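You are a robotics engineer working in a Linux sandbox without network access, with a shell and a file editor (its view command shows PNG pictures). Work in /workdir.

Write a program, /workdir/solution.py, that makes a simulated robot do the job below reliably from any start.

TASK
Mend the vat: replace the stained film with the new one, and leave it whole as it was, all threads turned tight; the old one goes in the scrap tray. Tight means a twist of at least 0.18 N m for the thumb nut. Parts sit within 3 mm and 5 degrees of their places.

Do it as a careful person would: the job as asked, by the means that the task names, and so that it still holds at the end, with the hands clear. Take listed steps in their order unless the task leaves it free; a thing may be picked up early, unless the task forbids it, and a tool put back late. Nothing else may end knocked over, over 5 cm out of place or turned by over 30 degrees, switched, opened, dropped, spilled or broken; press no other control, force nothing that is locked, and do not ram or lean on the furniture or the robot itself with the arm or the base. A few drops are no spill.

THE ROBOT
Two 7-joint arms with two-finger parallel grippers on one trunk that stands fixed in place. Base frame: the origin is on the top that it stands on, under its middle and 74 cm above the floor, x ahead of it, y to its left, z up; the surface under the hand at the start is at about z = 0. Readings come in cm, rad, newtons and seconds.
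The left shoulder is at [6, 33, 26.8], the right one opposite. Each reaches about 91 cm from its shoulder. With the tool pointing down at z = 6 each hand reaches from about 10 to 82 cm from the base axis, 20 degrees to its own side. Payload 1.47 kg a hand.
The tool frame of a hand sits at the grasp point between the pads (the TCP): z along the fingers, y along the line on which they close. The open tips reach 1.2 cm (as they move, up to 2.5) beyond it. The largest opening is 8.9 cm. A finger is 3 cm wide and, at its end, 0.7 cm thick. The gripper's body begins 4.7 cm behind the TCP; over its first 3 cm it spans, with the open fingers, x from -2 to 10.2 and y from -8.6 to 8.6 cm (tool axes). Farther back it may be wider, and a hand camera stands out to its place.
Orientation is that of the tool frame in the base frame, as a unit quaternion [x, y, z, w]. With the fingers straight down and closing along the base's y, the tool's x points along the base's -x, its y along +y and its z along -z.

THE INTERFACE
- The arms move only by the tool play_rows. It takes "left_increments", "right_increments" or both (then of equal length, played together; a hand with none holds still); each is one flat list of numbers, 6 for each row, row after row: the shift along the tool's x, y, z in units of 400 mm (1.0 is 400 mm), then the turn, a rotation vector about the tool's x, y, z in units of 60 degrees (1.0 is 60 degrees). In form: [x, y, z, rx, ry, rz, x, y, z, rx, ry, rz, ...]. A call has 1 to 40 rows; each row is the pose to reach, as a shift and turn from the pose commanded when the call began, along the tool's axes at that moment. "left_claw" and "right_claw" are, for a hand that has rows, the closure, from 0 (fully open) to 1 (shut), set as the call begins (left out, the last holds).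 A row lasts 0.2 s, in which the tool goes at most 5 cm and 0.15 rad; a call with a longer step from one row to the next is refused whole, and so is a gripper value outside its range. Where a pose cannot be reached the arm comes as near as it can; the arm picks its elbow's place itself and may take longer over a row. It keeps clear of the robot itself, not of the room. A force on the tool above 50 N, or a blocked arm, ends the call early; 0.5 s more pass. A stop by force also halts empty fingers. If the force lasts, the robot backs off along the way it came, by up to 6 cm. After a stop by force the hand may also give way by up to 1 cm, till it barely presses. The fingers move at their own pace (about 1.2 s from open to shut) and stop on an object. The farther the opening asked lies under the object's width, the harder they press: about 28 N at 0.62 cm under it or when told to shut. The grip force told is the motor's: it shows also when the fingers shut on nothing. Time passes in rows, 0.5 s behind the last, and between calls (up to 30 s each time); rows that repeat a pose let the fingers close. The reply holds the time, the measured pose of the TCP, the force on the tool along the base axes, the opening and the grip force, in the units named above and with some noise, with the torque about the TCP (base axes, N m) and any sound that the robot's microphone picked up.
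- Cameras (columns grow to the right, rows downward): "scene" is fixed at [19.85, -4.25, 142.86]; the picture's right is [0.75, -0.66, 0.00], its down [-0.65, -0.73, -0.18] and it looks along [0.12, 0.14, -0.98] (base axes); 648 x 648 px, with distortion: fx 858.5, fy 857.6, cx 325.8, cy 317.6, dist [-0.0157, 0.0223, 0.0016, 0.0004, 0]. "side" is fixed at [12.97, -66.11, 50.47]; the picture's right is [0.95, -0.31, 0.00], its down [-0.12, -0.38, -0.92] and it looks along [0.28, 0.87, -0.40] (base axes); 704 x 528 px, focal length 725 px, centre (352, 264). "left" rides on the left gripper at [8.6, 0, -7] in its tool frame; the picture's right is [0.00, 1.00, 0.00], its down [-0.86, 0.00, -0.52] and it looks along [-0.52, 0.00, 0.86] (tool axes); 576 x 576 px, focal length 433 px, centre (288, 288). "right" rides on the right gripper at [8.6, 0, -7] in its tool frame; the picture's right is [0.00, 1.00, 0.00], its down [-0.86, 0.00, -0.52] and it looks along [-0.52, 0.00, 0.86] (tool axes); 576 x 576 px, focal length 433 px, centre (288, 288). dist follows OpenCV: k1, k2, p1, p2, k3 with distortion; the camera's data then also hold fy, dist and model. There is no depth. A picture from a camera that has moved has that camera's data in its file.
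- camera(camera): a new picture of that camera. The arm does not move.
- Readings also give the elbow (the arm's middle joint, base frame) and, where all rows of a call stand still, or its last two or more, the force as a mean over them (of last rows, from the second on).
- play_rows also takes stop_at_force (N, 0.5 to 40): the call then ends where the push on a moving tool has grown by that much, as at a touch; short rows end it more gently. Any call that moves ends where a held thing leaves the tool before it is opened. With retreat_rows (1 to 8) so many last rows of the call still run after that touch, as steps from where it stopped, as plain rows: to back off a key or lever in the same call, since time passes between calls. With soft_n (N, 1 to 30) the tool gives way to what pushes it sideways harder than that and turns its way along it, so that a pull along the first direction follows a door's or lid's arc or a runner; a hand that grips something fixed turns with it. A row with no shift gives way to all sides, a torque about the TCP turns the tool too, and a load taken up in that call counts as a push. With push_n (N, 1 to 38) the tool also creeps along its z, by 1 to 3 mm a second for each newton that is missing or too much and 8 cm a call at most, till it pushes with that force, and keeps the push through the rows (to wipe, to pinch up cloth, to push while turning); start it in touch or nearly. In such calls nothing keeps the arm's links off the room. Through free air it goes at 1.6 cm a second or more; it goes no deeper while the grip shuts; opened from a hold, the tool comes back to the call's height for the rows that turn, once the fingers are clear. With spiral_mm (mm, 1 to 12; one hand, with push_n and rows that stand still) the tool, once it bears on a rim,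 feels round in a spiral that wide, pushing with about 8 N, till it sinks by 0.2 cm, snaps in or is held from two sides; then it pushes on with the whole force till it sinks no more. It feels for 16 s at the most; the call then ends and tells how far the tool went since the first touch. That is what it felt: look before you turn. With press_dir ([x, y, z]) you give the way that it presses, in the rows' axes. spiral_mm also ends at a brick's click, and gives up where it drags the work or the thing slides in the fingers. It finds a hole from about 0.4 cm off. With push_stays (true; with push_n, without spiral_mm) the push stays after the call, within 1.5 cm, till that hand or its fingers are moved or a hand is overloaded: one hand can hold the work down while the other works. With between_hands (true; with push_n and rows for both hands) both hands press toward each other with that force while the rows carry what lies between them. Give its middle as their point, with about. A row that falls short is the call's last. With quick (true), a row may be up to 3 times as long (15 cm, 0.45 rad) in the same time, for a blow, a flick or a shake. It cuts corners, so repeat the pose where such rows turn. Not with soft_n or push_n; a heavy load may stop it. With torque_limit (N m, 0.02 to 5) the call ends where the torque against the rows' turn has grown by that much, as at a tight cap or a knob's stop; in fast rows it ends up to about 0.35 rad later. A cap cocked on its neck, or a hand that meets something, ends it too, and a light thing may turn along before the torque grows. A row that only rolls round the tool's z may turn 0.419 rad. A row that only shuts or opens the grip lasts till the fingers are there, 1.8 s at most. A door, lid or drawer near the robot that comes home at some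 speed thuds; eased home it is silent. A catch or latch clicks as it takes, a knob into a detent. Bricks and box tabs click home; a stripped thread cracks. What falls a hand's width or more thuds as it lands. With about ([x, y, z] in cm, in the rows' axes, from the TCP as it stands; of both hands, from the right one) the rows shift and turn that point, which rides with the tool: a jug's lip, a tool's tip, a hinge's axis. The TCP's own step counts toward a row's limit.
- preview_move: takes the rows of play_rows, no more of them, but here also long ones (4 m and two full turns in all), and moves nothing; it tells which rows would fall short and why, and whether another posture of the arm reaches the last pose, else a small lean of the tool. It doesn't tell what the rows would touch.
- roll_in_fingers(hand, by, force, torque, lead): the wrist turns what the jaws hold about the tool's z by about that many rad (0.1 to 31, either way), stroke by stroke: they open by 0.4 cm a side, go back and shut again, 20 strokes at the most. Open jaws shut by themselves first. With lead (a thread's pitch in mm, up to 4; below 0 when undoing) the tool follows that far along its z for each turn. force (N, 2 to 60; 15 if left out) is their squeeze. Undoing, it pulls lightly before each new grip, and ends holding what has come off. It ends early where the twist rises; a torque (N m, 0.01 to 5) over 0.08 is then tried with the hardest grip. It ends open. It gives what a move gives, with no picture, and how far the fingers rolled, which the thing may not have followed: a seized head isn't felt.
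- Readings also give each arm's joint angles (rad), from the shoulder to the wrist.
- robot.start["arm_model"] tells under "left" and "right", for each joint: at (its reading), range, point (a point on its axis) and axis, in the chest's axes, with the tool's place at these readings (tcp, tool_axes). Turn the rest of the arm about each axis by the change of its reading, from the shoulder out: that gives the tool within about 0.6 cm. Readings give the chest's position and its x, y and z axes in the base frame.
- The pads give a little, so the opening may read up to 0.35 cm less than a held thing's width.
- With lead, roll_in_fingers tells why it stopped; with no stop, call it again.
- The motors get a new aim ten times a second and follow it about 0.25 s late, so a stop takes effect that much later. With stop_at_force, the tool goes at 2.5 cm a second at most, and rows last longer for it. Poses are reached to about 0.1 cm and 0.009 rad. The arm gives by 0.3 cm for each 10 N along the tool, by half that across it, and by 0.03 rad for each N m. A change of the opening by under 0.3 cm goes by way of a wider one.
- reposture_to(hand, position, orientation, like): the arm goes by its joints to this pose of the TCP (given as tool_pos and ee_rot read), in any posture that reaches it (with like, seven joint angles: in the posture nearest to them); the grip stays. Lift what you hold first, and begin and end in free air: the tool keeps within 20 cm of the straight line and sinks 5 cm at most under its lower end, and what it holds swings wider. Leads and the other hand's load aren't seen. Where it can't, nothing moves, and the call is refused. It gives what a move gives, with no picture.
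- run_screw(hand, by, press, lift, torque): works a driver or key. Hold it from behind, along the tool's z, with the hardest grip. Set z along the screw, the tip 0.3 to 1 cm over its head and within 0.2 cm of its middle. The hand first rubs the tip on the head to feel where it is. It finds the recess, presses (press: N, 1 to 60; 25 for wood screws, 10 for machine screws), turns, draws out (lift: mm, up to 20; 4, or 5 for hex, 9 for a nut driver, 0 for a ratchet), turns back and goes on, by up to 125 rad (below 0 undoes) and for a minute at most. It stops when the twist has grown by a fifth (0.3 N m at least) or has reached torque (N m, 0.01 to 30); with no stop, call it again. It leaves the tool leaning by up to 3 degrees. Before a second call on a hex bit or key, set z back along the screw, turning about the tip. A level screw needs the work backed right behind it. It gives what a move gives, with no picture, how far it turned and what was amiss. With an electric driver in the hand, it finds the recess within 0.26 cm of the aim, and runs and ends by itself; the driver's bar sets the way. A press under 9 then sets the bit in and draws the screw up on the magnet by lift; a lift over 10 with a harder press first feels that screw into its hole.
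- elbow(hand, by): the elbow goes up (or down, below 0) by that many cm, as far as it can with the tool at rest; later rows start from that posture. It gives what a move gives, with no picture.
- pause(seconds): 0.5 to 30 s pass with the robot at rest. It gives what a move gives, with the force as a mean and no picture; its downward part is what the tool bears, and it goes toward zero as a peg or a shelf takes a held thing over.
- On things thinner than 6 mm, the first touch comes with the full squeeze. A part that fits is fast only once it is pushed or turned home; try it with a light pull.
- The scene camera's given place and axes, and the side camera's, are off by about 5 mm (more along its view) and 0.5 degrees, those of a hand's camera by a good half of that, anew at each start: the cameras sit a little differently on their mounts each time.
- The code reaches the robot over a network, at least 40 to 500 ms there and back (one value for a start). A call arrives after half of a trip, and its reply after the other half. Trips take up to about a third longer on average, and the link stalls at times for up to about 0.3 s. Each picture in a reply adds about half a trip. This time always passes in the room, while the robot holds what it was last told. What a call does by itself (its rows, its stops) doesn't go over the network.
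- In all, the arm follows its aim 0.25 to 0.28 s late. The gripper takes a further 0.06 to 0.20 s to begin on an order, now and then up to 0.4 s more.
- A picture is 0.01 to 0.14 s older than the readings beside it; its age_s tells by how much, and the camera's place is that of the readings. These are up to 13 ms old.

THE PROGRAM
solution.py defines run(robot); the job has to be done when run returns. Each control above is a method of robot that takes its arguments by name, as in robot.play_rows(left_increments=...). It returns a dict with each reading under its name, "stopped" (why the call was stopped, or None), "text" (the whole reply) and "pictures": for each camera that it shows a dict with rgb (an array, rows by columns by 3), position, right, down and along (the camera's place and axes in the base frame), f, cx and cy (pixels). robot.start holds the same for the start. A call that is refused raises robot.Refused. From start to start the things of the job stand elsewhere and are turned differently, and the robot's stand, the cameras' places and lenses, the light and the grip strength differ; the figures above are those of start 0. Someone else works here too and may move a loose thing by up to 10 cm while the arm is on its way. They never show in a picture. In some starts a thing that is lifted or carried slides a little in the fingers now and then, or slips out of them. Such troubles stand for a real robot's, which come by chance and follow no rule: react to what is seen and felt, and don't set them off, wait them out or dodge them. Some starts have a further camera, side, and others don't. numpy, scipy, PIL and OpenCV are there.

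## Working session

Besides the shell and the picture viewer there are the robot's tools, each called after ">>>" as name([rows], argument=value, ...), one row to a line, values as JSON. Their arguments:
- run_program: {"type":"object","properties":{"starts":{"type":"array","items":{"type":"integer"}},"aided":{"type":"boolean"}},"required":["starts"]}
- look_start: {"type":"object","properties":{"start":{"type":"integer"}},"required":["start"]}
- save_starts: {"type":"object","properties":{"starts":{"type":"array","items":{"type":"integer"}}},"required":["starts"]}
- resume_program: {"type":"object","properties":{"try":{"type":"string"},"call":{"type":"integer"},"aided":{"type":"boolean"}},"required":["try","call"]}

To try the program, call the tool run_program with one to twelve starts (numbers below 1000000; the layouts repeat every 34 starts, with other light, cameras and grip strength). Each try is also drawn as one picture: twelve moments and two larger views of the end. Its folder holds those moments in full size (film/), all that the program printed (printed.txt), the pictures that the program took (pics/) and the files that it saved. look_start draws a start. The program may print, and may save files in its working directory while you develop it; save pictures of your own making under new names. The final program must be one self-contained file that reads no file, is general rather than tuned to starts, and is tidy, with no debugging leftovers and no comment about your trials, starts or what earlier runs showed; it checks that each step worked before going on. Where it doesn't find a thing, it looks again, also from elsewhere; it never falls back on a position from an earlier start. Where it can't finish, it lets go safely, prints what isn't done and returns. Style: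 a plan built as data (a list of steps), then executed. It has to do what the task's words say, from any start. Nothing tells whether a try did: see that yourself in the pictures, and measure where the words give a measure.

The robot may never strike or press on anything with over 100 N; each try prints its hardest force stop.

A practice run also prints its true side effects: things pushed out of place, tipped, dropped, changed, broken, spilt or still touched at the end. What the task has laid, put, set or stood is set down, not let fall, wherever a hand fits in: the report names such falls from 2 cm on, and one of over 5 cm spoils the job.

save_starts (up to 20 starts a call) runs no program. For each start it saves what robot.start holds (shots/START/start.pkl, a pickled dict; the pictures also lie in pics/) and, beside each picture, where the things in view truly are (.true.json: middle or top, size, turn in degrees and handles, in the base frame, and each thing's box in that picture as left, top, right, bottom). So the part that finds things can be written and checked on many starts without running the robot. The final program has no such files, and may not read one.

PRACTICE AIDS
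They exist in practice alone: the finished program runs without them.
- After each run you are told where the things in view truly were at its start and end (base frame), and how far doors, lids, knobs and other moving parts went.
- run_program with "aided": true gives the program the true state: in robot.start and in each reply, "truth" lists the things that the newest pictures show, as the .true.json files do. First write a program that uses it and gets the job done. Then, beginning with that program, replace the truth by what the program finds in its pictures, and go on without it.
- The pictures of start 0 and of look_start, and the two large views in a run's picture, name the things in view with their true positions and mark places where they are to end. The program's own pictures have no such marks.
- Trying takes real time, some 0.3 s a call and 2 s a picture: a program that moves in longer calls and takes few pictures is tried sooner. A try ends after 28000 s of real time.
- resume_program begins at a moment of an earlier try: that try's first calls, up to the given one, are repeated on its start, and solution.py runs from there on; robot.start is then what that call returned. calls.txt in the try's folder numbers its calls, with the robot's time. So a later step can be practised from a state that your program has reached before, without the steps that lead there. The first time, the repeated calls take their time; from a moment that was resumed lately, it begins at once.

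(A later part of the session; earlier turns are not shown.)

View /workdir/runs/033_start142/film.png

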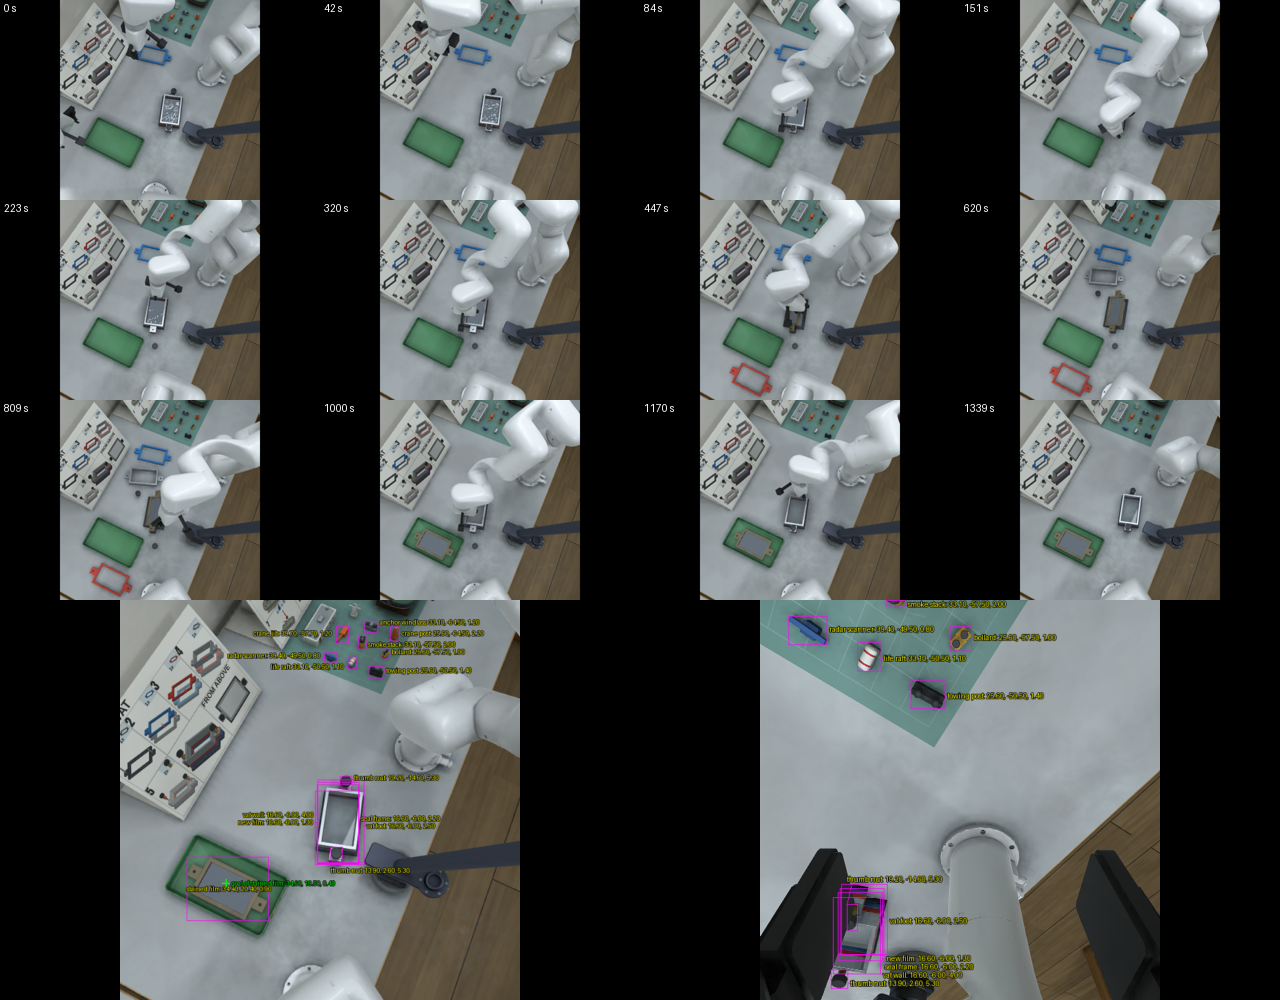

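```bash
cd /workdir && sed -n 186,245p runs/033_start142/log.txt | cut -c1-190; sed -n 430,458p runs/033_start142/log.txt | cut -c1-190
```

```text
STEP lay the stained film in the scrap tray
     385.2 r play10 claw=0.73 p [26.29, 0.69, 12.91] psi 105.94 tilt 0.2 F [0.1, 0.3, -0.3] T [0.01, -0.01, 0.01] op 2.37/0 J [0.8, 0.3, 0.0, -0.8]  
  [pic 29 right] 
sight foot <22.69 -2.19 0.00 y105.8 t0.0> m0.98 n577 c0.99
     387.1 r play2  p [26.39, 0.78, 9.72] psi 105.85 tilt 0.2 F [0.0, 0.0, -0.4] T [-0.01, 0.02, -0.04] op 2.37/0 J [0.8, 0.3, 0.0, -0.8]  
     391.8 r play20 force=4.0 p [26.23, 0.64, 3.77] psi 105.85 tilt 0.2 F [0.2, -0.8, 0.9] T [-0.02, -0.03, -0.03] op 2.37/0 J [0.8, 0.3, -0.1, -0.8]  
     393.0 r play2  p [26.39, 0.79, 3.7] psi 105.27 tilt 0.3 F [-0.2, 0.9, -0.1] T [-0.01, -0.02, 0.02] op 2.37/0 J [0.8, 0.3, -0.1, -0.7]  
     394.1 r play2  p [26.33, 0.73, 3.73] psi 106.10 tilt 0.2 F [-1.3, -0.2, 0.0] T [0.03, -0.02, 0.02] op 2.37/0 J [0.8, 0.3, -0.1, -0.8]  
     395.6 r play1 claw=1.0 p [26.32, 0.73, 3.72] psi 106.10 tilt 0.2 F [-0.9, 0.2, 0.5] T [-0.02, -0.01, 0.01] op 1.01/27 J [0.8, 0.3, -0.1, -0.8]  
     399.9 r play15 force=9.0 p [26.33, 0.75, 10.9] psi 106.10 tilt 0.2 F [-0.7, -0.3, 0.5] T [0.0, 0.02, 0.0] op 0.00/23 J [0.7, 0.3, 0.0, -0.8] STOP stopped in row 15 (right hand): the hel
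  [pic 30 right] 
TROUBLE the stained film has left the fingers
     401.7 r play1 claw=0.74 p [26.33, 0.75, 10.89] psi 106.10 tilt 0.2 F [0.6, -0.1, -0.4] T [0.0, 0.01, -0.02] op 2.27/0 J [0.7, 0.3, 0.0, -0.8]  
     403.1 r play3 force=15.0 p [26.28, 0.75, 11.94] psi 106.10 tilt 0.2 F [-0.6, -0.5, 0.1] T [0.01, 0.02, -0.01] op 2.27/0 J [0.7, 0.3, 0.0, -0.8]  
     406.0 r play9 claw=0.0 p [24.48, 1.21, 25.67] psi 61.26 tilt 14.6 F [-0.2, 0.2, -0.6] T [0.03, 0.03, 0.03] op 8.88/0 J [0.7, 0.4, 0.2, -0.2]  
  [pic 31 right] 
sight stained film <23.07 -1.86 2.03 y104.2 t6.5> m0.52 n413 c0.53
  search <21.60 -2.76 -0.81 y105.5 t4.7> m0.81 n197 c0.99
     410.7 r play3 claw=0.0 p [24.49, 1.23, 25.52] psi 61.77 tilt 14.5 F [0.0, -0.6, 0.7] T [0.03, 0.0, 0.0] op 8.88/0 J [0.7, 0.3, 0.2, -0.2]  
  [pic 32 right] 
sight foot <22.71 -2.23 0.00 y105.6 t0.0> m0.51 n609 c0.61
  search <22.71 -2.23 0.00 y105.6 t0.0> m0.51 n609 c0.61
     417.2 r play14 claw=0.0 p [23.59, -2.7, 29.72] psi 147.44 tilt 25.8 F [0.2, -0.7, 0.5] T [0.02, 0.04, -0.02] op 8.88/0 J [1.1, -0.2, 0.4, -1.8]  
  [pic 33 right] 
sight foot <22.77 -2.28 0.00 y105.9 t0.0> m0.61 n579 c0.71
  search <22.77 -2.28 0.00 y105.9 t0.0> m0.61 n579 c0.71
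     423.5 r play12 claw=0.0 p [15.62, 11.76, 25.7] psi 77.80 tilt 25.6 F [0.5, -0.4, -0.3] T [-0.01, 0.0, 0.02] op 8.88/0 J [0.8, 0.5, 0.3, -0.2]  
  [pic 34 right] 
sight first nut <15.87 12.96 0.00 y67.5 t0.0> m0.87 n110 c0.98
  search <15.87 12.96 0.00 y-0.0 t0.0> m0.87 n109 c0.98
     427.2 r play10 claw=0.0 p [33.96, -7.88, 25.66] psi 41.84 tilt 25.6 F [-0.4, 0.3, 0.7] T [-0.03, -0.02, -0.01] op 8.88/0 J [0.5, 0.2, 0.2, -0.2]  
  [pic 35 right] 
sight second nut <35.04 -7.00 0.00 y45.0 t0.0> m0.90 n110 c0.98
  search <35.05 -7.00 0.00 y-0.0 t0.0> m0.91 n108 c0.98
     431.9 r play12 claw=0.73 p [18.24, -1.83, 11.55] psi 105.48 tilt 4.6 F [-0.1, -1.0, 0.4] T [0.02, -0.01, 0.03] op 2.41/0 J [0.9, 0.3, 0.2, -0.8]  
  [pic 36 right] 
sight stained film <21.46 -3.00 -1.19 y104.9 t6.6> m0.62 n239 c0.08
  search <29.79 -1.92 3.63 y105.4 t20.2> m0.67 n159 c0.66
TROUBLE the stained film is not where it was
     435.9 r play1 claw=0.58 p [18.2, -1.84, 11.56] psi 105.48 tilt 4.6 F [-1.1, -0.2, 2.8] T [0.03, 0.03, -0.06] op 3.68/0 J [0.9, 0.3, 0.2, -0.8]  
     436.9 r play1 force=15.0 p [18.18, -1.82, 11.96] psi 105.48 tilt 4.6 F [0.2, 0.2, 0.3] T [0.0, -0.01, -0.02] op 3.68/0 J [0.9, 0.3, 0.2, -0.8]  
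     439.8 r play9 claw=0.0 p [23.53, 0.71, 25.45] psi 62.80 tilt 14.5 F [0.2, 0.2, -0.5] T [-0.01, -0.01, 0.01] op 8.82/0 J [0.7, 0.3, 0.2, -0.2]  
  [pic 37 right] 
sight stained film <21.58 -2.76 -1.73 y104.5 t19.1> m0.76 n235 c0.84
  search <22.02 -2.15 0.84 y104.0 t14.1> m0.44 n362 c0.88
     446.9 r play9 claw=0.73 p [20.81, -2.03, 10.88] psi 105.27 tilt 19.3 F [0.0, -0.6, 0.4] T [-0.01, 0.04, 0.02] op 2.38/0 J [0.9, 0.1, 0.3, -1.1]  
  [pic 38 right] 
sight stained film <21.91 -3.30 -0.91 y105.8 t18.6> m0.74 n255 c0.99
  search <21.78 -2.13 -0.35 y105.8 t1.4> m0.66 n171 c0.97
     451.8 r play2  p [20.2, -1.83, 8.78] psi 105.90 tilt 18.7 F [0.2, -0.1, 0.9] T [0.03, -0.01, 0.01] op 2.38/0 J [0.9, 0.1, 0.3, -1.0]  
     453.2 r play20 force=4.0 p [20.13, -1.84, 8.6] psi 105.91 tilt 18.6 F [-0.5, 0.3, 0.0] T [0.01, 0.0, 0.01] op 2.38/0 J [0.9, 0.1, 0.3, -1.0] STOP stopped in row 3 (right hand): the forc
TROUBLE the right hand met something on its way down
     454.6 r play1 claw=0.59 p [20.15, -1.83, 8.6] psi 105.91 tilt 18.6 F [0.6, 1.2, 0.2] T [0.04, 0.01, -0.02] op 3.69/0 J [0.9, 0.1, 0.3, -1.0]  
     456.7 r play7 force=15.0 p [20.16, -1.91, 12.03] psi 105.91 tilt 18.6 F [0.8, 0.5, -0.1] T [0.0, -0.01, -0.01] op 3.69/0 J [0.9, 0.1, 0.3, -1.0]  
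     460.6 r play14 claw=0.0 p [30.71, 1.78, 24.21] psi 26.96 tilt 3.2 F [0.1, -0.8, -0.1] T [-0.01, 0.04, -0.03] op 8.88/0 J [0.7, 0.3, 0.0, 0.5]  
  [pic 39 right] 
sight foot <22.65 -2.19 0.00 y105.5 t0.0> m0.46 n505 c0.65
  search None
     466.4 r play19 claw=0.0 p [13.75, 3.54, 27.83] psi 147.34 tilt 3.0 F [-0.6, 0.9, -0.8] T [0.05, -0.02, 0.02] op 8.88/0 J [1.1, 0.2, 0.1, -1.3]  
  [pic 40 right] 
sight wall <36.93 -17.08 0.00 y19.5 t0.0> m0.96 n473 c0.99
     796.6 r play10 claw=0.0 p [29.66, 0.55, 24.37] psi 27.54 tilt 3.1 F [-0.2, -1.0, 0.7] T [0.02, -0.03, 0.01] op 8.84/0 J [-0.5, 1.1, 0.7, -0.1]  
  [pic 85 right] 
sight stained film <23.09 -2.65 0.43 y103.0 t18.7> m0.43 n305 c0.06
  search <23.35 -2.12 4.64 y101.9 t6.2> m0.49 n405 c0.59
     804.6 r play19 claw=0.0 p [12.83, 2.53, 27.68] psi 147.70 tilt 2.9 F [0.0, -0.2, 0.2] T [-0.02, 0.02, 0.0] op 8.84/0 J [0.3, 0.8, 0.5, -1.7]  
  [pic 86 right] 
sight stained film <22.11 -2.48 -0.01 y105.9 t2.4> m0.43 n251 c0.09
  search <21.41 -2.21 2.66 y102.1 t7.0> m0.37 n405 c0.46
     814.1 r play23 claw=0.0 p [30.98, -7.27, 27.77] psi -16.79 tilt 2.8 F [0.7, -0.2, 0.4] T [0.0, 0.02, -0.01] op 8.84/0 J [-0.6, 1.0, 0.8, 0.4]  
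     815.4 r play3 claw=0.0 p [31.73, -7.76, 27.76] psi -24.12 tilt 2.9 F [-0.5, -0.5, 0.4] T [-0.02, 0.04, -0.04] op 8.84/0 J [-0.6, 1.0, 0.8, 0.5]  
  [pic 87 right] 
sight stained film <22.87 -2.85 1.68 y109.9 t20.5> m0.37 n346 c0.17
  search <22.80 -2.16 4.82 y106.0 t42.2> m0.86 n413 c0.99
     823.6 r play21 claw=0.73 p [33.05, 2.67, 10.84] psi 105.40 tilt 42.4 F [-0.4, -0.1, 0.7] T [0.04, 0.03, 0.0] op 2.43/0 J [-1.8, 2.3, 0.7, -1.5]  
  [pic 88 right] 
sight stained film <22.77 -2.11 4.79 y106.2 t41.6> m0.95 n350 c0.99
     825.4 r play2  p [30.72, 2.1, 8.39] psi 106.17 tilt 41.3 F [0.4, -0.4, -0.7] T [-0.02, -0.02, 0.0] op 2.43/0 J [-1.7, 2.3, 0.7, -1.5]  
     830.0 r play19 force=4.0 p [27.28, 1.2, 4.23] psi 105.51 tilt 41.8 F [0.1, 0.6, 0.2] T [0.01, 0.02, 0.01] op 2.43/0 J [-1.6, 2.3, 0.8, -1.5]  
     831.1 r play2  p [27.13, 0.94, 4.04] psi 105.67 tilt 41.3 F [-0.7, -0.4, 0.0] T [-0.01, 0.0, -0.01] op 2.43/0 J [-1.6, 2.3, 0.7, -1.5]  
     832.3 r play2  p [27.2, 1.05, 4.01] psi 105.95 tilt 41.8 F [-0.2, -1.1, -0.3] T [0.03, -0.02, -0.01] op 2.43/0 J [-1.6, 2.3, 0.8, -1.5]  
     833.8 r play1 claw=1.0 p [27.17, 1.03, 4.01] psi 106.27 tilt 41.8 F [-0.8, 0.0, 1.5] T [0.08, 0.06, 0.11] op 1.00/28 J [-1.6, 2.3, 0.8, -1.5]  
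     838.6 r play20  p [26.35, 0.85, 7.62] psi 106.26 tilt 0.4 F [-2.5, -0.6, -0.2] T [-0.06, 0.07, 0.02] op 1.00/28 J [-0.6, 1.7, 0.4, -1.1]  
     842.0 r play13 force=9.0 p [26.45, 0.88, 14.08] psi 106.26 tilt 0.4 F [0.1, 0.9, -1.2] T [0.01, -0.03, 0.01] op 1.00/27 J [-0.2, 1.2, 0.4, -1.2]  
  [pic 89 right] 
held stained film <22.84 -2.03 11.28 y105.7 t1.0> m0.95 n214 c0.99 (-0.00 0.05 -0.02 | 0.89 -0.47 0.14)
sight foot <22.72 -2.18 0.00 y105.9 t0.0> m0.90 n172 c0.96
     847.8 r play17  p [36.37, 16.28, 8.12] psi 0.23 tilt 0.5 F [-0.3, 0.1, -1.2] T [-0.03, -0.02, -0.02] op 1.00/27 J [-1.3, 2.0, 0.9, 0.5]  
  [pic 90 right] 
```

```bash
cd /workdir && cat src/c_vision.py
```

```text
# ---------------------------------------------------------------- seeing

Fit = namedtuple("Fit", "pose matched seen coloured")


def colour_masks(rgb):
    """For each colour of the things, and for the bare table, how well each pixel shows it, from 0 to 1."""
    image = cv2.GaussianBlur(rgb.astype(np.float32), (0, 0), 0.8)
    pixels = image[::4, ::4].reshape(-1, 3)
    plain = pixels[(np.ptp(pixels, axis=1) < 0.3 * pixels.max(axis=1)) & (pixels.min(axis=1) > 60)]
    table = np.median(plain if len(plain) > 200 else pixels, axis=0) + 1
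    r, g, b = np.moveaxis(image / table, 2, 0)
    level = np.maximum(np.maximum(r, g), b)
    scale = level + 0.08

    def ramp(value, low, high):
        return np.clip((value - low) / (high - low), 0, 1)

    chroma = (level - np.minimum(np.minimum(r, g), b)) / scale
    warm = ramp(g / (r + 1e-3), 0.5, 0.62) * ramp((g - b) / scale, 0.04, 0.1) * ramp((r - g) / scale, 0.02, 0.06)
    soft = cv2.GaussianBlur(np.log(level + 0.1), (0, 0), 1.2)
    slope = np.hypot(*np.gradient(soft))
    return {
        "table": ramp(-slope, -0.022, -0.012) * ramp(-chroma, -0.12, -0.08) * ramp(level, 0.45, 0.55),
        "blue": ramp((b - r) / scale, 0.15, 0.3) * ramp((b - g) / scale, 0.06, 0.14),
        "red": ramp((r - np.maximum(g, b)) / scale, 0.25, 0.42),
        "green": ramp((g - np.maximum(r, b)) / scale, 0.08, 0.18),
        "brown": warm * ramp(chroma, 0.12, 0.2),
        "brass": warm * ramp((g - b) / scale, 0.25, 0.4),
        "black": ramp(-level, -0.68, -0.55) * ramp(-chroma, -0.32, -0.2),
        "grey": ramp(level, 0.35, 0.5) * ramp(-chroma, -0.22, -0.14),
    }


class View:
    """One picture, with the pose of its camera and of the fingers. Veils let edges through, but not colours."""

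    def __init__(self, picture, mount=None, tool=None, opening=None, veils=()):
        self.rgb = np.asarray(picture["rgb"])[:, :, :3]
        self.image = cv2.GaussianBlur(self.rgb.astype(np.float32), (0, 0), 0.7)
        axes = np.column_stack([picture[key] for key in ("right", "down", "along")])
        self.given = pose(picture["position"], Rotation.from_matrix(axes).as_rotvec())
        self.camera = self.given if mount is None else self.given @ mount
        self.focal = np.array([picture["f"], picture.get("fy", picture["f"])], float)
        self.centre = np.array([picture["cx"], picture["cy"]], float) - 0.5
        self.dist = np.array(picture.get("dist", np.zeros(5)), float)
        self.veils = veils
        self.fingers = [] if tool is None else [(tool, finger_boxes(opening))]
        self.colours = colour_masks(self.rgb)

    @property
    def eye(self):
        return self.camera[:3, 3]

    def project(self, points):
        """Pixels of these points; those behind the camera or far beside it go far out of the picture."""
        local = apply(inverse(self.camera), points)
        xy = local[..., :2] / np.maximum(local[..., 2:], 1e-3)
        x, y = np.moveaxis(np.clip(xy, -1.5, 1.5), -1, 0)
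        k1, k2, p1, p2, k3 = self.dist
        r2 = x * x + y * y
        gain = 1 + r2 * (k1 + r2 * (k2 + r2 * k3))
        bent = np.stack([x * gain + 2 * p1 * x * y + p2 * (r2 + 2 * x * x),
                         y * gain + p1 * (r2 + 2 * y * y) + 2 * p2 * x * y], axis=-1)
        return np.where(((r2 < 2) & (local[..., 2] > 1))[..., None], bent * self.focal + self.centre, -1e4)

    def locate(self, pixel, z):
        """The point at height z that shows at this pixel."""
        x, y = cv2.undistortPoints(((pixel - self.centre) / self.focal)[None, None], np.eye(3), self.dist)[0, 0]
        ray = self.camera[:3, :3] @ (x, y, 1)
        return self.eye + ray * (z - self.eye[2]) / min(ray[2], -1e-3)

    def inside(self, pixels, border=4):
        size = np.array(self.rgb.shape[1::-1])
        return np.all((pixels > border) & (pixels < size - 1 - border), axis=-1)

    def visible(self, points, solids=()):
        """Which points lie in the picture and behind none of the solids, given as (pose, boxes)."""
        clear = self.inside(self.project(points))
        for T, boxes in itertools.chain(solids, self.fingers):
            back = inverse(T)
            eye = apply(back, self.eye)
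            ray = apply(back, points[clear]) - eye
            ray = np.where(np.abs(ray) < 1e-9, 1e-9, ray)[:, None]
            middle, half = boxes[:, :3] - eye, boxes[:, 3:] - np.minimum(boxes[:, 3:] / 2, 0.06)
            a, b = (middle - half) / ray, (middle + half) / ray
            enter, leave = np.minimum(a, b).max(axis=2), np.maximum(a, b).min(axis=2)
            clear[clear] = ~np.any((enter < leave) & (enter < 1) & (leave > 0), axis=1)
        return clear

    def sample(self, image, pixels):
        pixels = pixels.astype(np.float32)
        return cv2.remap(image, pixels[..., 0], pixels[..., 1], cv2.INTER_LINEAR)

    def shades(self, colour, points, solids=()):
        """How well each of the visible ones among these points shows the colour."""
        points = points[self.visible(points, [*solids, *self.veils])]
        return self.sample(self.colours[colour], self.project(points)[None])[0] if len(points) else np.zeros(0)

    def match_edges(self, shape, T, solids, reach):
        """For the visible edge points: the point, its normal in the picture, the distance in pixels
        to the nearest picture edge within reach, and the strength of that edge (0 where there is none)."""
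        edges = shape.outline(apply(inverse(T), self.eye))
        points, directions = apply(T, edges[:, :3]), edges[:, 3:] @ T[:3, :3].T
        shown = self.visible(points, [(T, shape.boxes), *solids])
        points, directions = points[shown], directions[shown]
        if not len(points):
            return points, np.zeros((0, 2)), np.zeros(0), np.zeros(0)
        pixels = self.project(points)
        along = self.project(points + 0.01 * directions) - pixels
        along /= np.linalg.norm(along, axis=1, keepdims=True) + 1e-12
        normals = along[:, ::-1] * (1, -1)
        steps = np.arange(-reach - 1, reach + 1.01, 0.5)
        across = pixels[:, None] + steps[None, :, None] * normals[:, None]
        profile = sum(self.sample(self.image, across + k * along[:, None]) for k in (-1.5, 0, 1.5)) / 3
        slope = np.linalg.norm(profile[:, 2:] - profile[:, :-2], axis=2)
        left, here, right = slope[:, :-2], slope[:, 1:-1], slope[:, 2:]
        steps = steps[2:-2]
        peaks = (here >= left) & (here > right) & (here > 4)
        appeal = peaks * np.minimum(here, 40) * np.exp(-0.5 * (steps / (0.6 * reach)) ** 2)
        rows, best = np.arange(len(points)), appeal.argmax(axis=1)
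        left, here, right = left[rows, best], here[rows, best], right[rows, best]
        offsets = steps[best] + 0.25 * (left - right) / np.minimum(left - 2 * here + right, -1e-6)
        found = peaks[rows, best]
        return points, normals, np.where(found, offsets, 0), found * np.minimum(here / 25, 1)

    def edge_rows(self, shape, T, solids, reach):
        """Weighted least-squares rows that tie the thing's pose (columns 0 to 5) and the camera's
        mount (columns 6 to 11) to the picture's edges (column 12)."""
        points, normals, offsets, strength = self.match_edges(shape, T, solids, reach)
        local = apply(inverse(self.camera), points)
        pull = normals * self.focal / local[:, 2:]
        pull = np.column_stack([pull, -np.sum(pull * local[:, :2], axis=1) / local[:, 2]])
        in_base = pull @ self.camera[:3, :3].T
        rows = np.hstack([in_base, np.cross(points - T[:3, 3], in_base), -pull, -np.cross(local, pull),
                          offsets[:, None]])
        weights = strength / (1 + (offsets / (0.3 * reach)) ** 2)
        return rows * np.sqrt(weights)[:, None]


LYING = np.array([3, 3, 1e-3, 1e-4, 1e-4, 0.3])
LOOSE = np.array([3, 3, 1.0, 0.15, 0.15, 0.3])
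MOUNT_SPREAD = np.array([0.3, 0.3, 0.4, 0.006, 0.006, 0.006])
HELD_FRAME = np.array([0.5, 0.03, 0.3, 0.02, 0.1, 0.005])
HELD_NUT = np.array([0.12, 0.03, 0.3, 0.003, 0.02, 1e-4])
REACHES, WIDE_REACHES = (10, 8, 6, 4, 3, 2, 2, 2), (18, 14, 10, 6, 4, 3, 2, 2)
SLIDES, SWINGS = (0.0, 0.4, 0.8, 1.2), np.linspace(-0.15, 0.15, 7)


def nudged(T, step):
    """The pose shifted by step[:3] and turned about its own origin by step[3:]."""
    return pose(T[:3, 3] + step[:3], step[3:]) @ pose(-T[:3, 3]) @ T


def step_between(A, B):
    """The step that nudges pose A to pose B."""
    return np.concatenate([B[:3, 3] - A[:3, 3], turn_of(B @ inverse(A))])


def judge(views, shape, T, solids):
    """The share of the visible edges that the pictures show, their number, and how well the colours show."""
    slack = shape.roughness * views[0].focal[0] / np.linalg.norm(T[:3, 3] - views[0].eye)
    matches = [view.match_edges(shape, T, solids, 2 + slack) for view in views]
    good = np.concatenate([(strength > 0) & (np.abs(offsets) < 1.2 + slack) for _, _, offsets, strength in matches])
    solids = [(T, shape.boxes), *solids]
    shades = np.concatenate([view.shades(colour, apply(T, points), solids)
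                             for colour, points in shape.skins for view in views])
    return Fit(T, good.sum() / (len(good) + 5), len(good), (shades.sum() + 1.4) / (len(shades) + 2))


def fit_shape(views, shape, guess, solids=(), spread=LYING, reaches=REACHES, axes=np.eye(3)):
    """The pose near the guess at which the shape's edges lie on those of the pictures.
    `spread` tells how far each shift and turn, along `axes`, may be expected to be from the guess."""
    T = guess
    prior = np.kron(np.eye(2), axes.T) / np.asarray(spread)[:, None]
    for reach in reaches:
        rows = np.vstack([view.edge_rows(shape, T, solids, reach) for view in views])
        A = np.vstack([rows[:, :6], prior])
        b = np.concatenate([rows[:, 12], -prior @ step_between(guess, T)])
        T = nudged(T, np.linalg.lstsq(A, b, rcond=None)[0])
    return judge(views, shape, T, solids)


def best_fit(views, shape, guesses, solids=(), spread=LYING, axes=np.eye(3), enough=0.72):
    """The fit from the first guess that matches well enough, or else the best one."""
    fits = []
    for guess in guesses:
        fits.append(fit_shape(views, shape, guess, solids, spread, axes=axes))
        if fits[-1].matched > enough:
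            break
    return max(fits, key=lambda fit: merit(fit, shape))


def fit_mount(views, shape, poses):
    """How the hand camera sits on its mount, and the pose of a shape that stood still on the table.
    `poses` tells where each of the views shows the shape if the camera sits as given."""
    T, mount = at_height(levelled(poses[0]), 0), np.zeros(6)
    start, prior = T, np.diag(1 / np.concatenate([[3, 3, 0.1, 1e-3, 1e-3, 0.3], MOUNT_SPREAD]))
    for reach in (3, 6, 4, 3, 2, 2, 2):
        blocks = [view.edge_rows(shape, seen, (), reach) for view, seen in zip(views, poses)]
        for rows, seen in zip(blocks, poses):
            rows[:, 12] += rows[:, :6] @ step_between(T, seen)
        rows = np.vstack(blocks)
        so_far = np.concatenate([step_between(start, T), mount])
        step = np.linalg.lstsq(np.vstack([rows[:, :12], prior]), np.concatenate([rows[:, 12], -prior @ so_far]),
                               rcond=None)[0]
        T, mount = nudged(T, step[:6]), mount + step[6:]
        poses = [T] * len(views)
        for view in views:
            view.camera = view.given @ pose(mount[:3], mount[3:])
    return pose(mount[:3], mount[3:]), T


def grid(low, high, cell):
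    """Points on the table, indexed by x and y."""
    x, y = np.meshgrid(np.arange(low[0], high[0], cell), np.arange(low[1], high[1], cell), indexing="ij")
    return np.stack([x, y, 0 * x], axis=-1)


def gather(layer, offsets, weights, border):
    """For each cell of a padded layer, the weighted mean of the layer at these offsets from it."""
    rows, columns = np.array(layer.shape) - 2 * border
    total = np.zeros((rows, columns), np.float32)
    for (i, j), weight in zip(np.round(offsets[:, :2]).astype(int) + border, weights / len(offsets)):
        cv2.scaleAdd(layer[i:i + rows, j:j + columns], float(weight), total, total)
    return total


def propose(view, shape, z, solids, count=3, cell=0.25):
    """Level poses at height z for which the picture shows something like the shape's top face."""
    coarse = grid((-4, -76), (68, 76), 4 * cell) + (z + shape.top) * UP
    shown = view.visible(coarse.reshape(-1, 3), solids).reshape(coarse.shape[:2])
    if shown.sum() < 20:
        return []
    i, j, rows, columns = cv2.boundingRect(shown.T.astype(np.uint8))
    shown = np.kron(shown[i:i + rows, j:j + columns], np.ones((4, 4)))
    points = coarse[i, j] + grid((0, 0), np.array(shown.shape) * cell, cell)
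    pixels = view.project(points)
    border = int(np.linalg.norm(shape.half) / cell) + 5

    def layer(values):
        return np.pad(cv2.GaussianBlur((values * shown).astype(np.float32), (0, 0), 0.8), border)

    gx, gy = np.gradient(view.sample(view.image, pixels), axis=(0, 1))
    xx, xy, yy = [np.sum(a * b, axis=2) for a, b in ((gx, gx), (gx, gy), (gy, gy))]
    weight = view.inside(pixels) / (xx + yy + 60)
    cosine, sine = layer((xx - yy) * weight), layer(2 * xy * weight)
    skins = {}
    for colour, skin in shape.skins:
        above = skin[0, 2] - shape.top
        if above > -0.1:
            shades = layer(view.sample(view.colours[colour], view.project(points + above * UP)))
            skins.setdefault(colour, []).append((shades, skin[::1 + len(skin) // 30]))
    face = shape.edges[(np.abs(shape.edges[:, 2] - shape.top) < 0.1) & (shape.edges[:, 5] == 0)]
    face = face[::1 + len(face) // 90]
    yaws = np.radians(np.arange(0, 180, 3)) if shape.half[0] > shape.half[1] else [0.0]
    scores = []
    for yaw in yaws:
        turn = flat(0, 0, 0, yaw)
        edge, twice = apply(turn, face[:, :3]) / cell, 2 * (yaw + np.arctan2(face[:, 4], face[:, 3]))
        score = gather(cosine, edge, -np.cos(twice), border) + gather(sine, edge, -np.sin(twice), border)
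        for alike in skins.values():
            score *= 0.05 + np.mean([gather(shades, apply(turn, skin) / cell, np.ones(len(skin)), border)
                                     for shades, skin in alike], axis=0)
        scores.append(score)
    best, which = np.max(scores, axis=0), np.argmax(scores, axis=0)
    found, least = [], max(0.01, 0.4 * best.max())
    while len(found) < count and best.max() > least:
        at = np.unravel_index(best.argmax(), best.shape)
        found.append(flat(*points[at][:2], z, yaws[which[at]]))
        best[np.linalg.norm(points - points[at], axis=2) < 0.5 * shape.half[1]] = 0
    return found


def propose_fallen(view, shape, z, solids, allowed):
    """Fallen poses on a floor at height z that suit a patch of brass in the picture."""
    _, _, stats, centres = cv2.connectedComponentsWithStats((view.colours["brass"] > 0.5).astype(np.uint8))
    found = []
    for pixel, rest in itertools.product(centres[1:][stats[1:, cv2.CC_STAT_AREA] > 30], shape.falls):
        x, y, height = apply(rest, UP)
        place = view.locate(pixel, z + height)
        poses = [flat(*place[:2], z, yaw) @ pose((-x, -y, 0)) @ rest for yaw in np.radians(range(0, 360, 24))]
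        fits = [judge([view], shape, T, solids) for T in poses if allowed(T)]
        found += [fit.pose for fit in sorted(fits, key=lambda fit: -fit.coloured)[:2] if fit.coloured > 0.4]
    return found


def merit(fit, shape):
    """How surely a fit shows the shape, from 0 to 1."""
    return fit.matched * fit.coloured * min(1.0, fit.seen / (0.2 * len(shape.edges)))


def rank(fit, shape):
    """The merit of a fit, with a little more for one that accounts for more of the picture."""
    return merit(fit, shape) + 0.2 * fit.seen / len(shape.edges)


def polish(view, shape, fit, solids, spread):
    """The fit, or a better one that is reached by starting again a little beside it."""
    steps = [size * axis for size in (0.22, -0.22, 0.45, -0.45)
             for axis, free in zip(np.eye(6)[:3], spread) if free > 0.1]
    while fit.matched < 0.8:
        fits = (fit_shape([view], shape, nudged(fit.pose, step), solids, spread, REACHES[2:]) for step in steps)
        better = next((other for other in fits if merit(other, shape) > merit(fit, shape) + 0.04), None)
        if better is None:
            break
        fit = better
    return fit


def search(views, shape, heights, solids=(), spread=LYING, allowed=lambda T: True):
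    """The best fit of the shape at any allowed pose in one of the pictures, or None."""
    fits = []
    for view, z in itertools.product(views, heights):
        guesses = propose(view, shape, z, solids) + propose_fallen(view, shape, z, solids, allowed)
        fits += [(view, fit_shape([view], shape, guess, solids, spread)) for guess in guesses if allowed(guess)]
    best = sorted(fits, key=lambda pair: -rank(pair[1], shape))[:2]
    fits = [polish(view, shape, fit, solids, spread) for view, fit in best if fit.coloured > 0.4]
    return max(fits, key=lambda fit: rank(fit, shape), default=None)


def fit_held(view, name, tool, grip, opening):
    """The fit of a thing that had this grip, and may since have slid down and swung about the pads."""
    shape, before = SHAPES[name], tool @ grip
    pads = apply(tool, (0, 0, tip_reach(opening) - 0.3))
    spread, swings = (HELD_NUT, [0.0]) if name in NUTS else (HELD_FRAME, SWINGS)

    def likelihood(fit):
        sideways = (apply(fit.pose @ inverse(before), pads) - pads)[:2]
        return merit(fit, shape) - 0.2 * np.linalg.norm(sideways)

    fits, T = [], before
    for slides in (SLIDES, (-0.4, 0.0, 0.4), (-0.4, 0.0, 0.4)):
        guesses = [pose(pads - slide * UP, swing * tool[:3, 1]) @ pose(-pads) @ T for slide in slides for swing in swings]
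        fits += [fit_shape([view], shape, guess, (), spread, WIDE_REACHES, tool[:3, :3]) for guess in guesses]
        best = max(fits, key=likelihood)
        if best.matched > 0.68:
            break
        T = best.pose
    return best
```

```bash
cd /workdir && python3 mont.py runs/033_start142 3 0.75 30 31 33 36 37 87 && cat src/b_shapes.py
```

```text
# ---------------------------------------------------------------- the shapes of the things

STUD_X, STUD_RADIUS, TIP_RADIUS, THREAD_TOP, STUD_TOP = 9.0, 0.3, 0.24, 4.2, 5.0
EAR_END, EAR_HALF, LAYER, HOLE_RADIUS = 10.3, 1.5, 0.9, 0.36
WINDOW, BEVEL = (6.5, 3.8), (0.015, 0.04)
SLEEVE_RADIUS, KNOB_RADIUS, KNOB_FOOT, NUT_HEIGHT = 0.7, 1.3, 2.3, 3.5
NUT_SEAT, THREAD_PITCH = 3.6, 0.1
TRAY_HALF, TRAY_HEIGHT, TRAY_FLOOR, TRAY_RIM = (13.0, 7.5), 2.6, 0.4, 0.6
HALF_TURN = flat(0, 0, 0, np.pi)
KNOB_MIDDLE, KNOB_RIBS, PLAY_ON_STUDS = (KNOB_FOOT + NUT_HEIGHT) / 2, 0.06, 0.03


def box(low, high):
    low, high = np.minimum(low, high), np.maximum(low, high)
    return np.concatenate([(low + high) / 2, (high - low) / 2])


MEMBRANE = box((-WINDOW[0] - 0.3, -WINDOW[1] - 0.3, 0), (WINDOW[0] + 0.3, WINDOW[1] + 0.3, 0.1))


def line(a, b, step=0.35, margin=0.2):
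    """Points along a straight edge, each with the edge's direction."""
    a, b = np.array(a, float), np.array(b, float)
    length = np.linalg.norm(b - a)
    along = np.linspace(margin, length - margin, max(2, int(length / step)))
    direction = (b - a) / length
    return np.hstack([a + along[:, None] * direction, np.tile(direction, (len(along), 1))])


def circle(x, z, radius, count):
    a = np.linspace(0, 2 * np.pi, count, endpoint=False)
    zero = 0 * a
    return np.column_stack([x + radius * np.cos(a), radius * np.sin(a), z + zero, -np.sin(a), np.cos(a), zero])


def rectangle(hx, hy, z, margin=0.2):
    corners = [(hx, hy, z), (-hx, hy, z), (-hx, -hy, z), (hx, -hy, z)]
    return np.vstack([line(corners[i - 1], corners[i], margin=margin) for i in range(4)])


class Shape:
    """Edges to look for, boxes that hide what lies behind them, and skins: a colour with points that show it.
    `top` is the height of the face that shows best from above. Posts are upright round parts.
    `roughness` tells how far the real outline strays from the edges; `falls` are the poses it may fall into."""

    def __init__(self, edges, boxes, skins, half, top, posts=(), roughness=0.0, falls=()):
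        self.edges, self.boxes, self.skins = np.vstack(edges), np.vstack(boxes), skins
        self.half, self.top, self.posts = np.array(half), top, list(posts)
        self.roughness, self.falls = roughness, falls
        self.hull = self.edges[::4, :3]

    def bounds(self, margin):
        """A box round the whole shape."""
        return box(np.array([*-self.half, 0]) - margin, np.array([*self.half, self.top]) + margin)

    def outline(self, eye):
        """The edges, with the flanks of the round parts as they show from the point `eye`."""
        flanks = []
        for x, radius, low, high in self.posts:
            toward = eye[:2] - (x, 0)
            spread = np.arccos(min(1.0, radius / max(np.linalg.norm(toward), 1e-6)))
            for sign in (1, -1):
                foot = (x, 0, 0) + radius * heading(bearing(toward) + sign * spread)
                flanks.append(line(foot + low * UP, foot + high * UP, 0.12, 0.1))
        return np.vstack([self.edges] + flanks)


def frame_shape(colour, bar, height=LAYER, studs=False, opaque=False):
    """A rectangular frame with an ear at each end; its origin is under its middle."""
    ix, iy = WINDOW
    ox, oy = ix + bar, iy + bar
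    side, rim = BEVEL
    end, wide = EAR_END - side, EAR_HALF - side
    edges, posts = [], []
    boxes = [MEMBRANE] if opaque else []
    for z in (rim, height - rim):
        edges += [rectangle(ox - side, oy - side, z), rectangle(ix + side, iy + side, z)]
    for sx in (1, -1):
        boxes += [box((sx * ix, -oy, 0), (sx * ox, oy, height)), box((-ox, sx * iy, 0), (ox, sx * oy, height)),
                  box((sx * ix, -EAR_HALF, 0), (sx * EAR_END, EAR_HALF, LAYER))]
        for z in (rim, LAYER - rim):
            edges.append(line((sx * end, -wide, z), (sx * end, wide, z)))
            edges += [line((sx * ox, y, z), (sx * end, y, z)) for y in (wide, -wide)]
        edges += [line((sx * (ox - side), y, 0), (sx * (ox - side), y, height)) for y in (oy - side, side - oy)]
        if studs:
            edges.append(circle(sx * STUD_X, STUD_TOP, TIP_RADIUS, 12))
            posts += [(sx * STUD_X, STUD_RADIUS, LAYER, THREAD_TOP), (sx * STUD_X, TIP_RADIUS, THREAD_TOP, STUD_TOP)]
        else:
            edges.append(circle(sx * STUD_X, LAYER - rim, HOLE_RADIUS, 14))
    skins = [(colour, rectangle(ox - bar / 2, oy - bar / 2, height)[::2, :3])]
    if studs:
        skins.append((colour, rectangle(ox, oy, height / 2)[::2, :3]))
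    return Shape(edges, boxes, skins, (EAR_END, oy), height, posts)


def round_boxes(radius, low, high):
    """Boxes that fill most of an upright cylinder."""
    reaches = [radius * heading(angle)[:2] for angle in np.radians([12, 28, 45, 62, 78])]
    return [box((*-reach, low), (*reach, high)) for reach in reaches]


def nut_rest(tilt):
    """A nut that touches the table, its knob over the origin and its axis tilted this far toward +x."""
    rims = ((0, SLEEVE_RADIUS), (KNOB_FOOT, KNOB_RADIUS), (NUT_HEIGHT, KNOB_RADIUS))
    height = max((KNOB_MIDDLE - z) * np.cos(tilt) + radius * np.sin(tilt) for z, radius in rims)
    return backed(pose(height * UP, (0, tilt, 0)), KNOB_MIDDLE)


ON_RIM, TIPPING, ON_HEAD = nut_rest(1.62), nut_rest(2.15), nut_rest(np.pi)
ON_SIDE = nut_rest(np.arctan2(KNOB_FOOT, KNOB_RADIUS - SLEEVE_RADIUS))


def nut_shape():
    """A brass sleeve under a black knob; its origin is the mouth of the sleeve."""
    edges = [circle(0, 0, SLEEVE_RADIUS, 36), circle(0, KNOB_FOOT, KNOB_RADIUS, 48),
             circle(0, NUT_HEIGHT, KNOB_RADIUS, 48)]
    boxes = round_boxes(SLEEVE_RADIUS, 0, KNOB_FOOT) + round_boxes(KNOB_RADIUS, KNOB_FOOT, NUT_HEIGHT)
    rings = [("black", NUT_HEIGHT, 0.4), ("black", NUT_HEIGHT, 0.9), ("black", KNOB_FOOT, 1.05),
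             ("black", KNOB_MIDDLE, KNOB_RADIUS - 0.05), ("brass", 0, 0.52),
             ("brass", 0.6, SLEEVE_RADIUS - 0.05), ("brass", 1.5, SLEEVE_RADIUS - 0.05)]
    skins = [(colour, circle(0, z, radius, 16)[:, :3]) for colour, z, radius in rings]
    posts = [(0, SLEEVE_RADIUS, 0, KNOB_FOOT), (0, KNOB_RADIUS, KNOB_FOOT, NUT_HEIGHT)]
    falls = (ON_SIDE, ON_RIM, ON_HEAD)
    return Shape(edges, boxes, skins, (KNOB_RADIUS, KNOB_RADIUS), NUT_HEIGHT, posts, KNOB_RIBS, falls)


def tray_shape():
    hx, hy = TRAY_HALF
    rim = TRAY_HEIGHT - 0.2
    skins = [(colour, rectangle(hx + out, hy + out, rim, 1.5)[::2, :3])
             for colour, out in (("green", -0.3), ("grey", 0.4))]
    boxes = [box((-hx, -hy, 0), (hx, hy, TRAY_FLOOR))]
    for sign in (1, -1):
        boxes += [box((sign * hx, -hy, 0), (sign * (hx - TRAY_RIM), hy, rim)),
                  box((-hx, sign * hy, 0), (hx, sign * (hy - TRAY_RIM), rim))]
    return Shape([rectangle(hx, hy, rim, 1.5)], boxes, skins, TRAY_HALF, rim, roughness=0.1)


SHAPES = {
    "foot": frame_shape("black", 1.4, studs=True),
    "stained film": frame_shape("brown", 1.0, opaque=True),
    "new film": frame_shape("blue", 1.0),
    "seal": frame_shape("red", 0.9),
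    "wall": frame_shape("grey", 0.8, height=2.6),
    "first nut": nut_shape(),
    "second nut": nut_shape(),
    "tray": tray_shape(),
}
NUTS = ("first nut", "second nut")
SEATS = {
    "foot": np.zeros(3),
    "stained film": LAYER * UP,
    "new film": LAYER * UP,
    "seal": 2 * LAYER * UP,
    "wall": 3 * LAYER * UP,
    "first nut": np.array([STUD_X, 0, NUT_SEAT]),
    "second nut": np.array([-STUD_X, 0, NUT_SEAT]),
}


def pile_shape(names):
    """The shape of the foot with these parts, listed from the bottom up, in their seats."""
    frames = [name for name in names if name not in NUTS]
    edges, skins, posts = [], [], []
    boxes = [MEMBRANE + (0, 0, LAYER, 0, 0, 0)] if len(frames) > 1 else []
    for name in frames[::-1] + [name for name in names if name in NUTS]:
        shape, seat = SHAPES[name], SEATS[name]
        edges.append(shape.edges + (*seat, 0, 0, 0))
        boxes.append(shape.boxes + (*seat, 0, 0, 0))
        skins += [(colour, points + seat) for colour, points in shape.skins]
        posts += [(x + seat[0], radius, low + seat[2], high + seat[2]) for x, radius, low, high in shape.posts]
    top = SEATS[frames[-1]][2] + SHAPES[frames[-1]].top
    return Shape(edges, boxes, skins, SHAPES["foot"].half, top, posts, PLAY_ON_STUDS)


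def like_poses(name, T):
    """The poses in which the thing takes up the same place as at T."""
    count = 16 if name in NUTS else 2
    return [T @ flat(0, 0, 0, 2 * np.pi * i / count) for i in range(count)]


def lowest(name, T):
    """The height of the thing's lowest point at this pose."""
    return apply(T, SHAPES[name].hull)[:, 2].min()


def held_width(name):
    return 2 * KNOB_RADIUS if name in NUTS else SHAPES[name].half[1] - WINDOW[1]


def tip_reach(opening):
    """How far the finger tips lie beyond the TCP at this opening."""
    return float(np.interp(opening, [0, 1.8, 2.7, 4.0, 6.2, 8.9], [2.5, 2.54, 2.52, 2.42, 2.09, 1.25]))


def finger_boxes(opening):
    """Boxes round the fingers and their knuckles, in the tool frame."""
    tip, inner = tip_reach(opening), opening / 2 - 0.06
    sections = [(1.25, 0.9, -0.1, 1.0), (1.6, 0.9, 1.0, 4.2), (1.4, 1.5, 1.4, 4.2), (1.9, 2.0, 3.5, 5.2),
                (1.9, 3.0, 5.2, 8.0)]
    return np.array([box((-wide, side * inner, tip - near), (wide, side * (inner + thick), tip - far))
                     for side in (1, -1) for wide, thick, near, far in sections])


def corners(boxes):
    signs = np.array(list(itertools.product((-1, 1), repeat=3)))
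    return (boxes[:, None, :3] + signs * boxes[:, None, 3:]).reshape(-1, 3)


def hand_hull(opening):
    """Points on the outside of the fingers, the gripper's body and the camera, in the tool frame."""
    span = 6.5 + 0.24 * opening
    body = [(x, y, -4.7) for x in (-2, 2) for y in np.linspace(-span, span, 7)]
    camera = [(x, y, -4.7) for x in (4, 6, 8, 10.2) for y in (-2.2, 0, 2.2)]
    wrist = np.vstack([circle(0, -11.0, 7.0, 16), circle(0, -24.0, 5.0, 8)])[:, :3]
    fingers = corners(finger_boxes(opening))
    return np.vstack([fingers, np.unique(fingers * (0, 1, 1), axis=0), body, camera, wrist])
```

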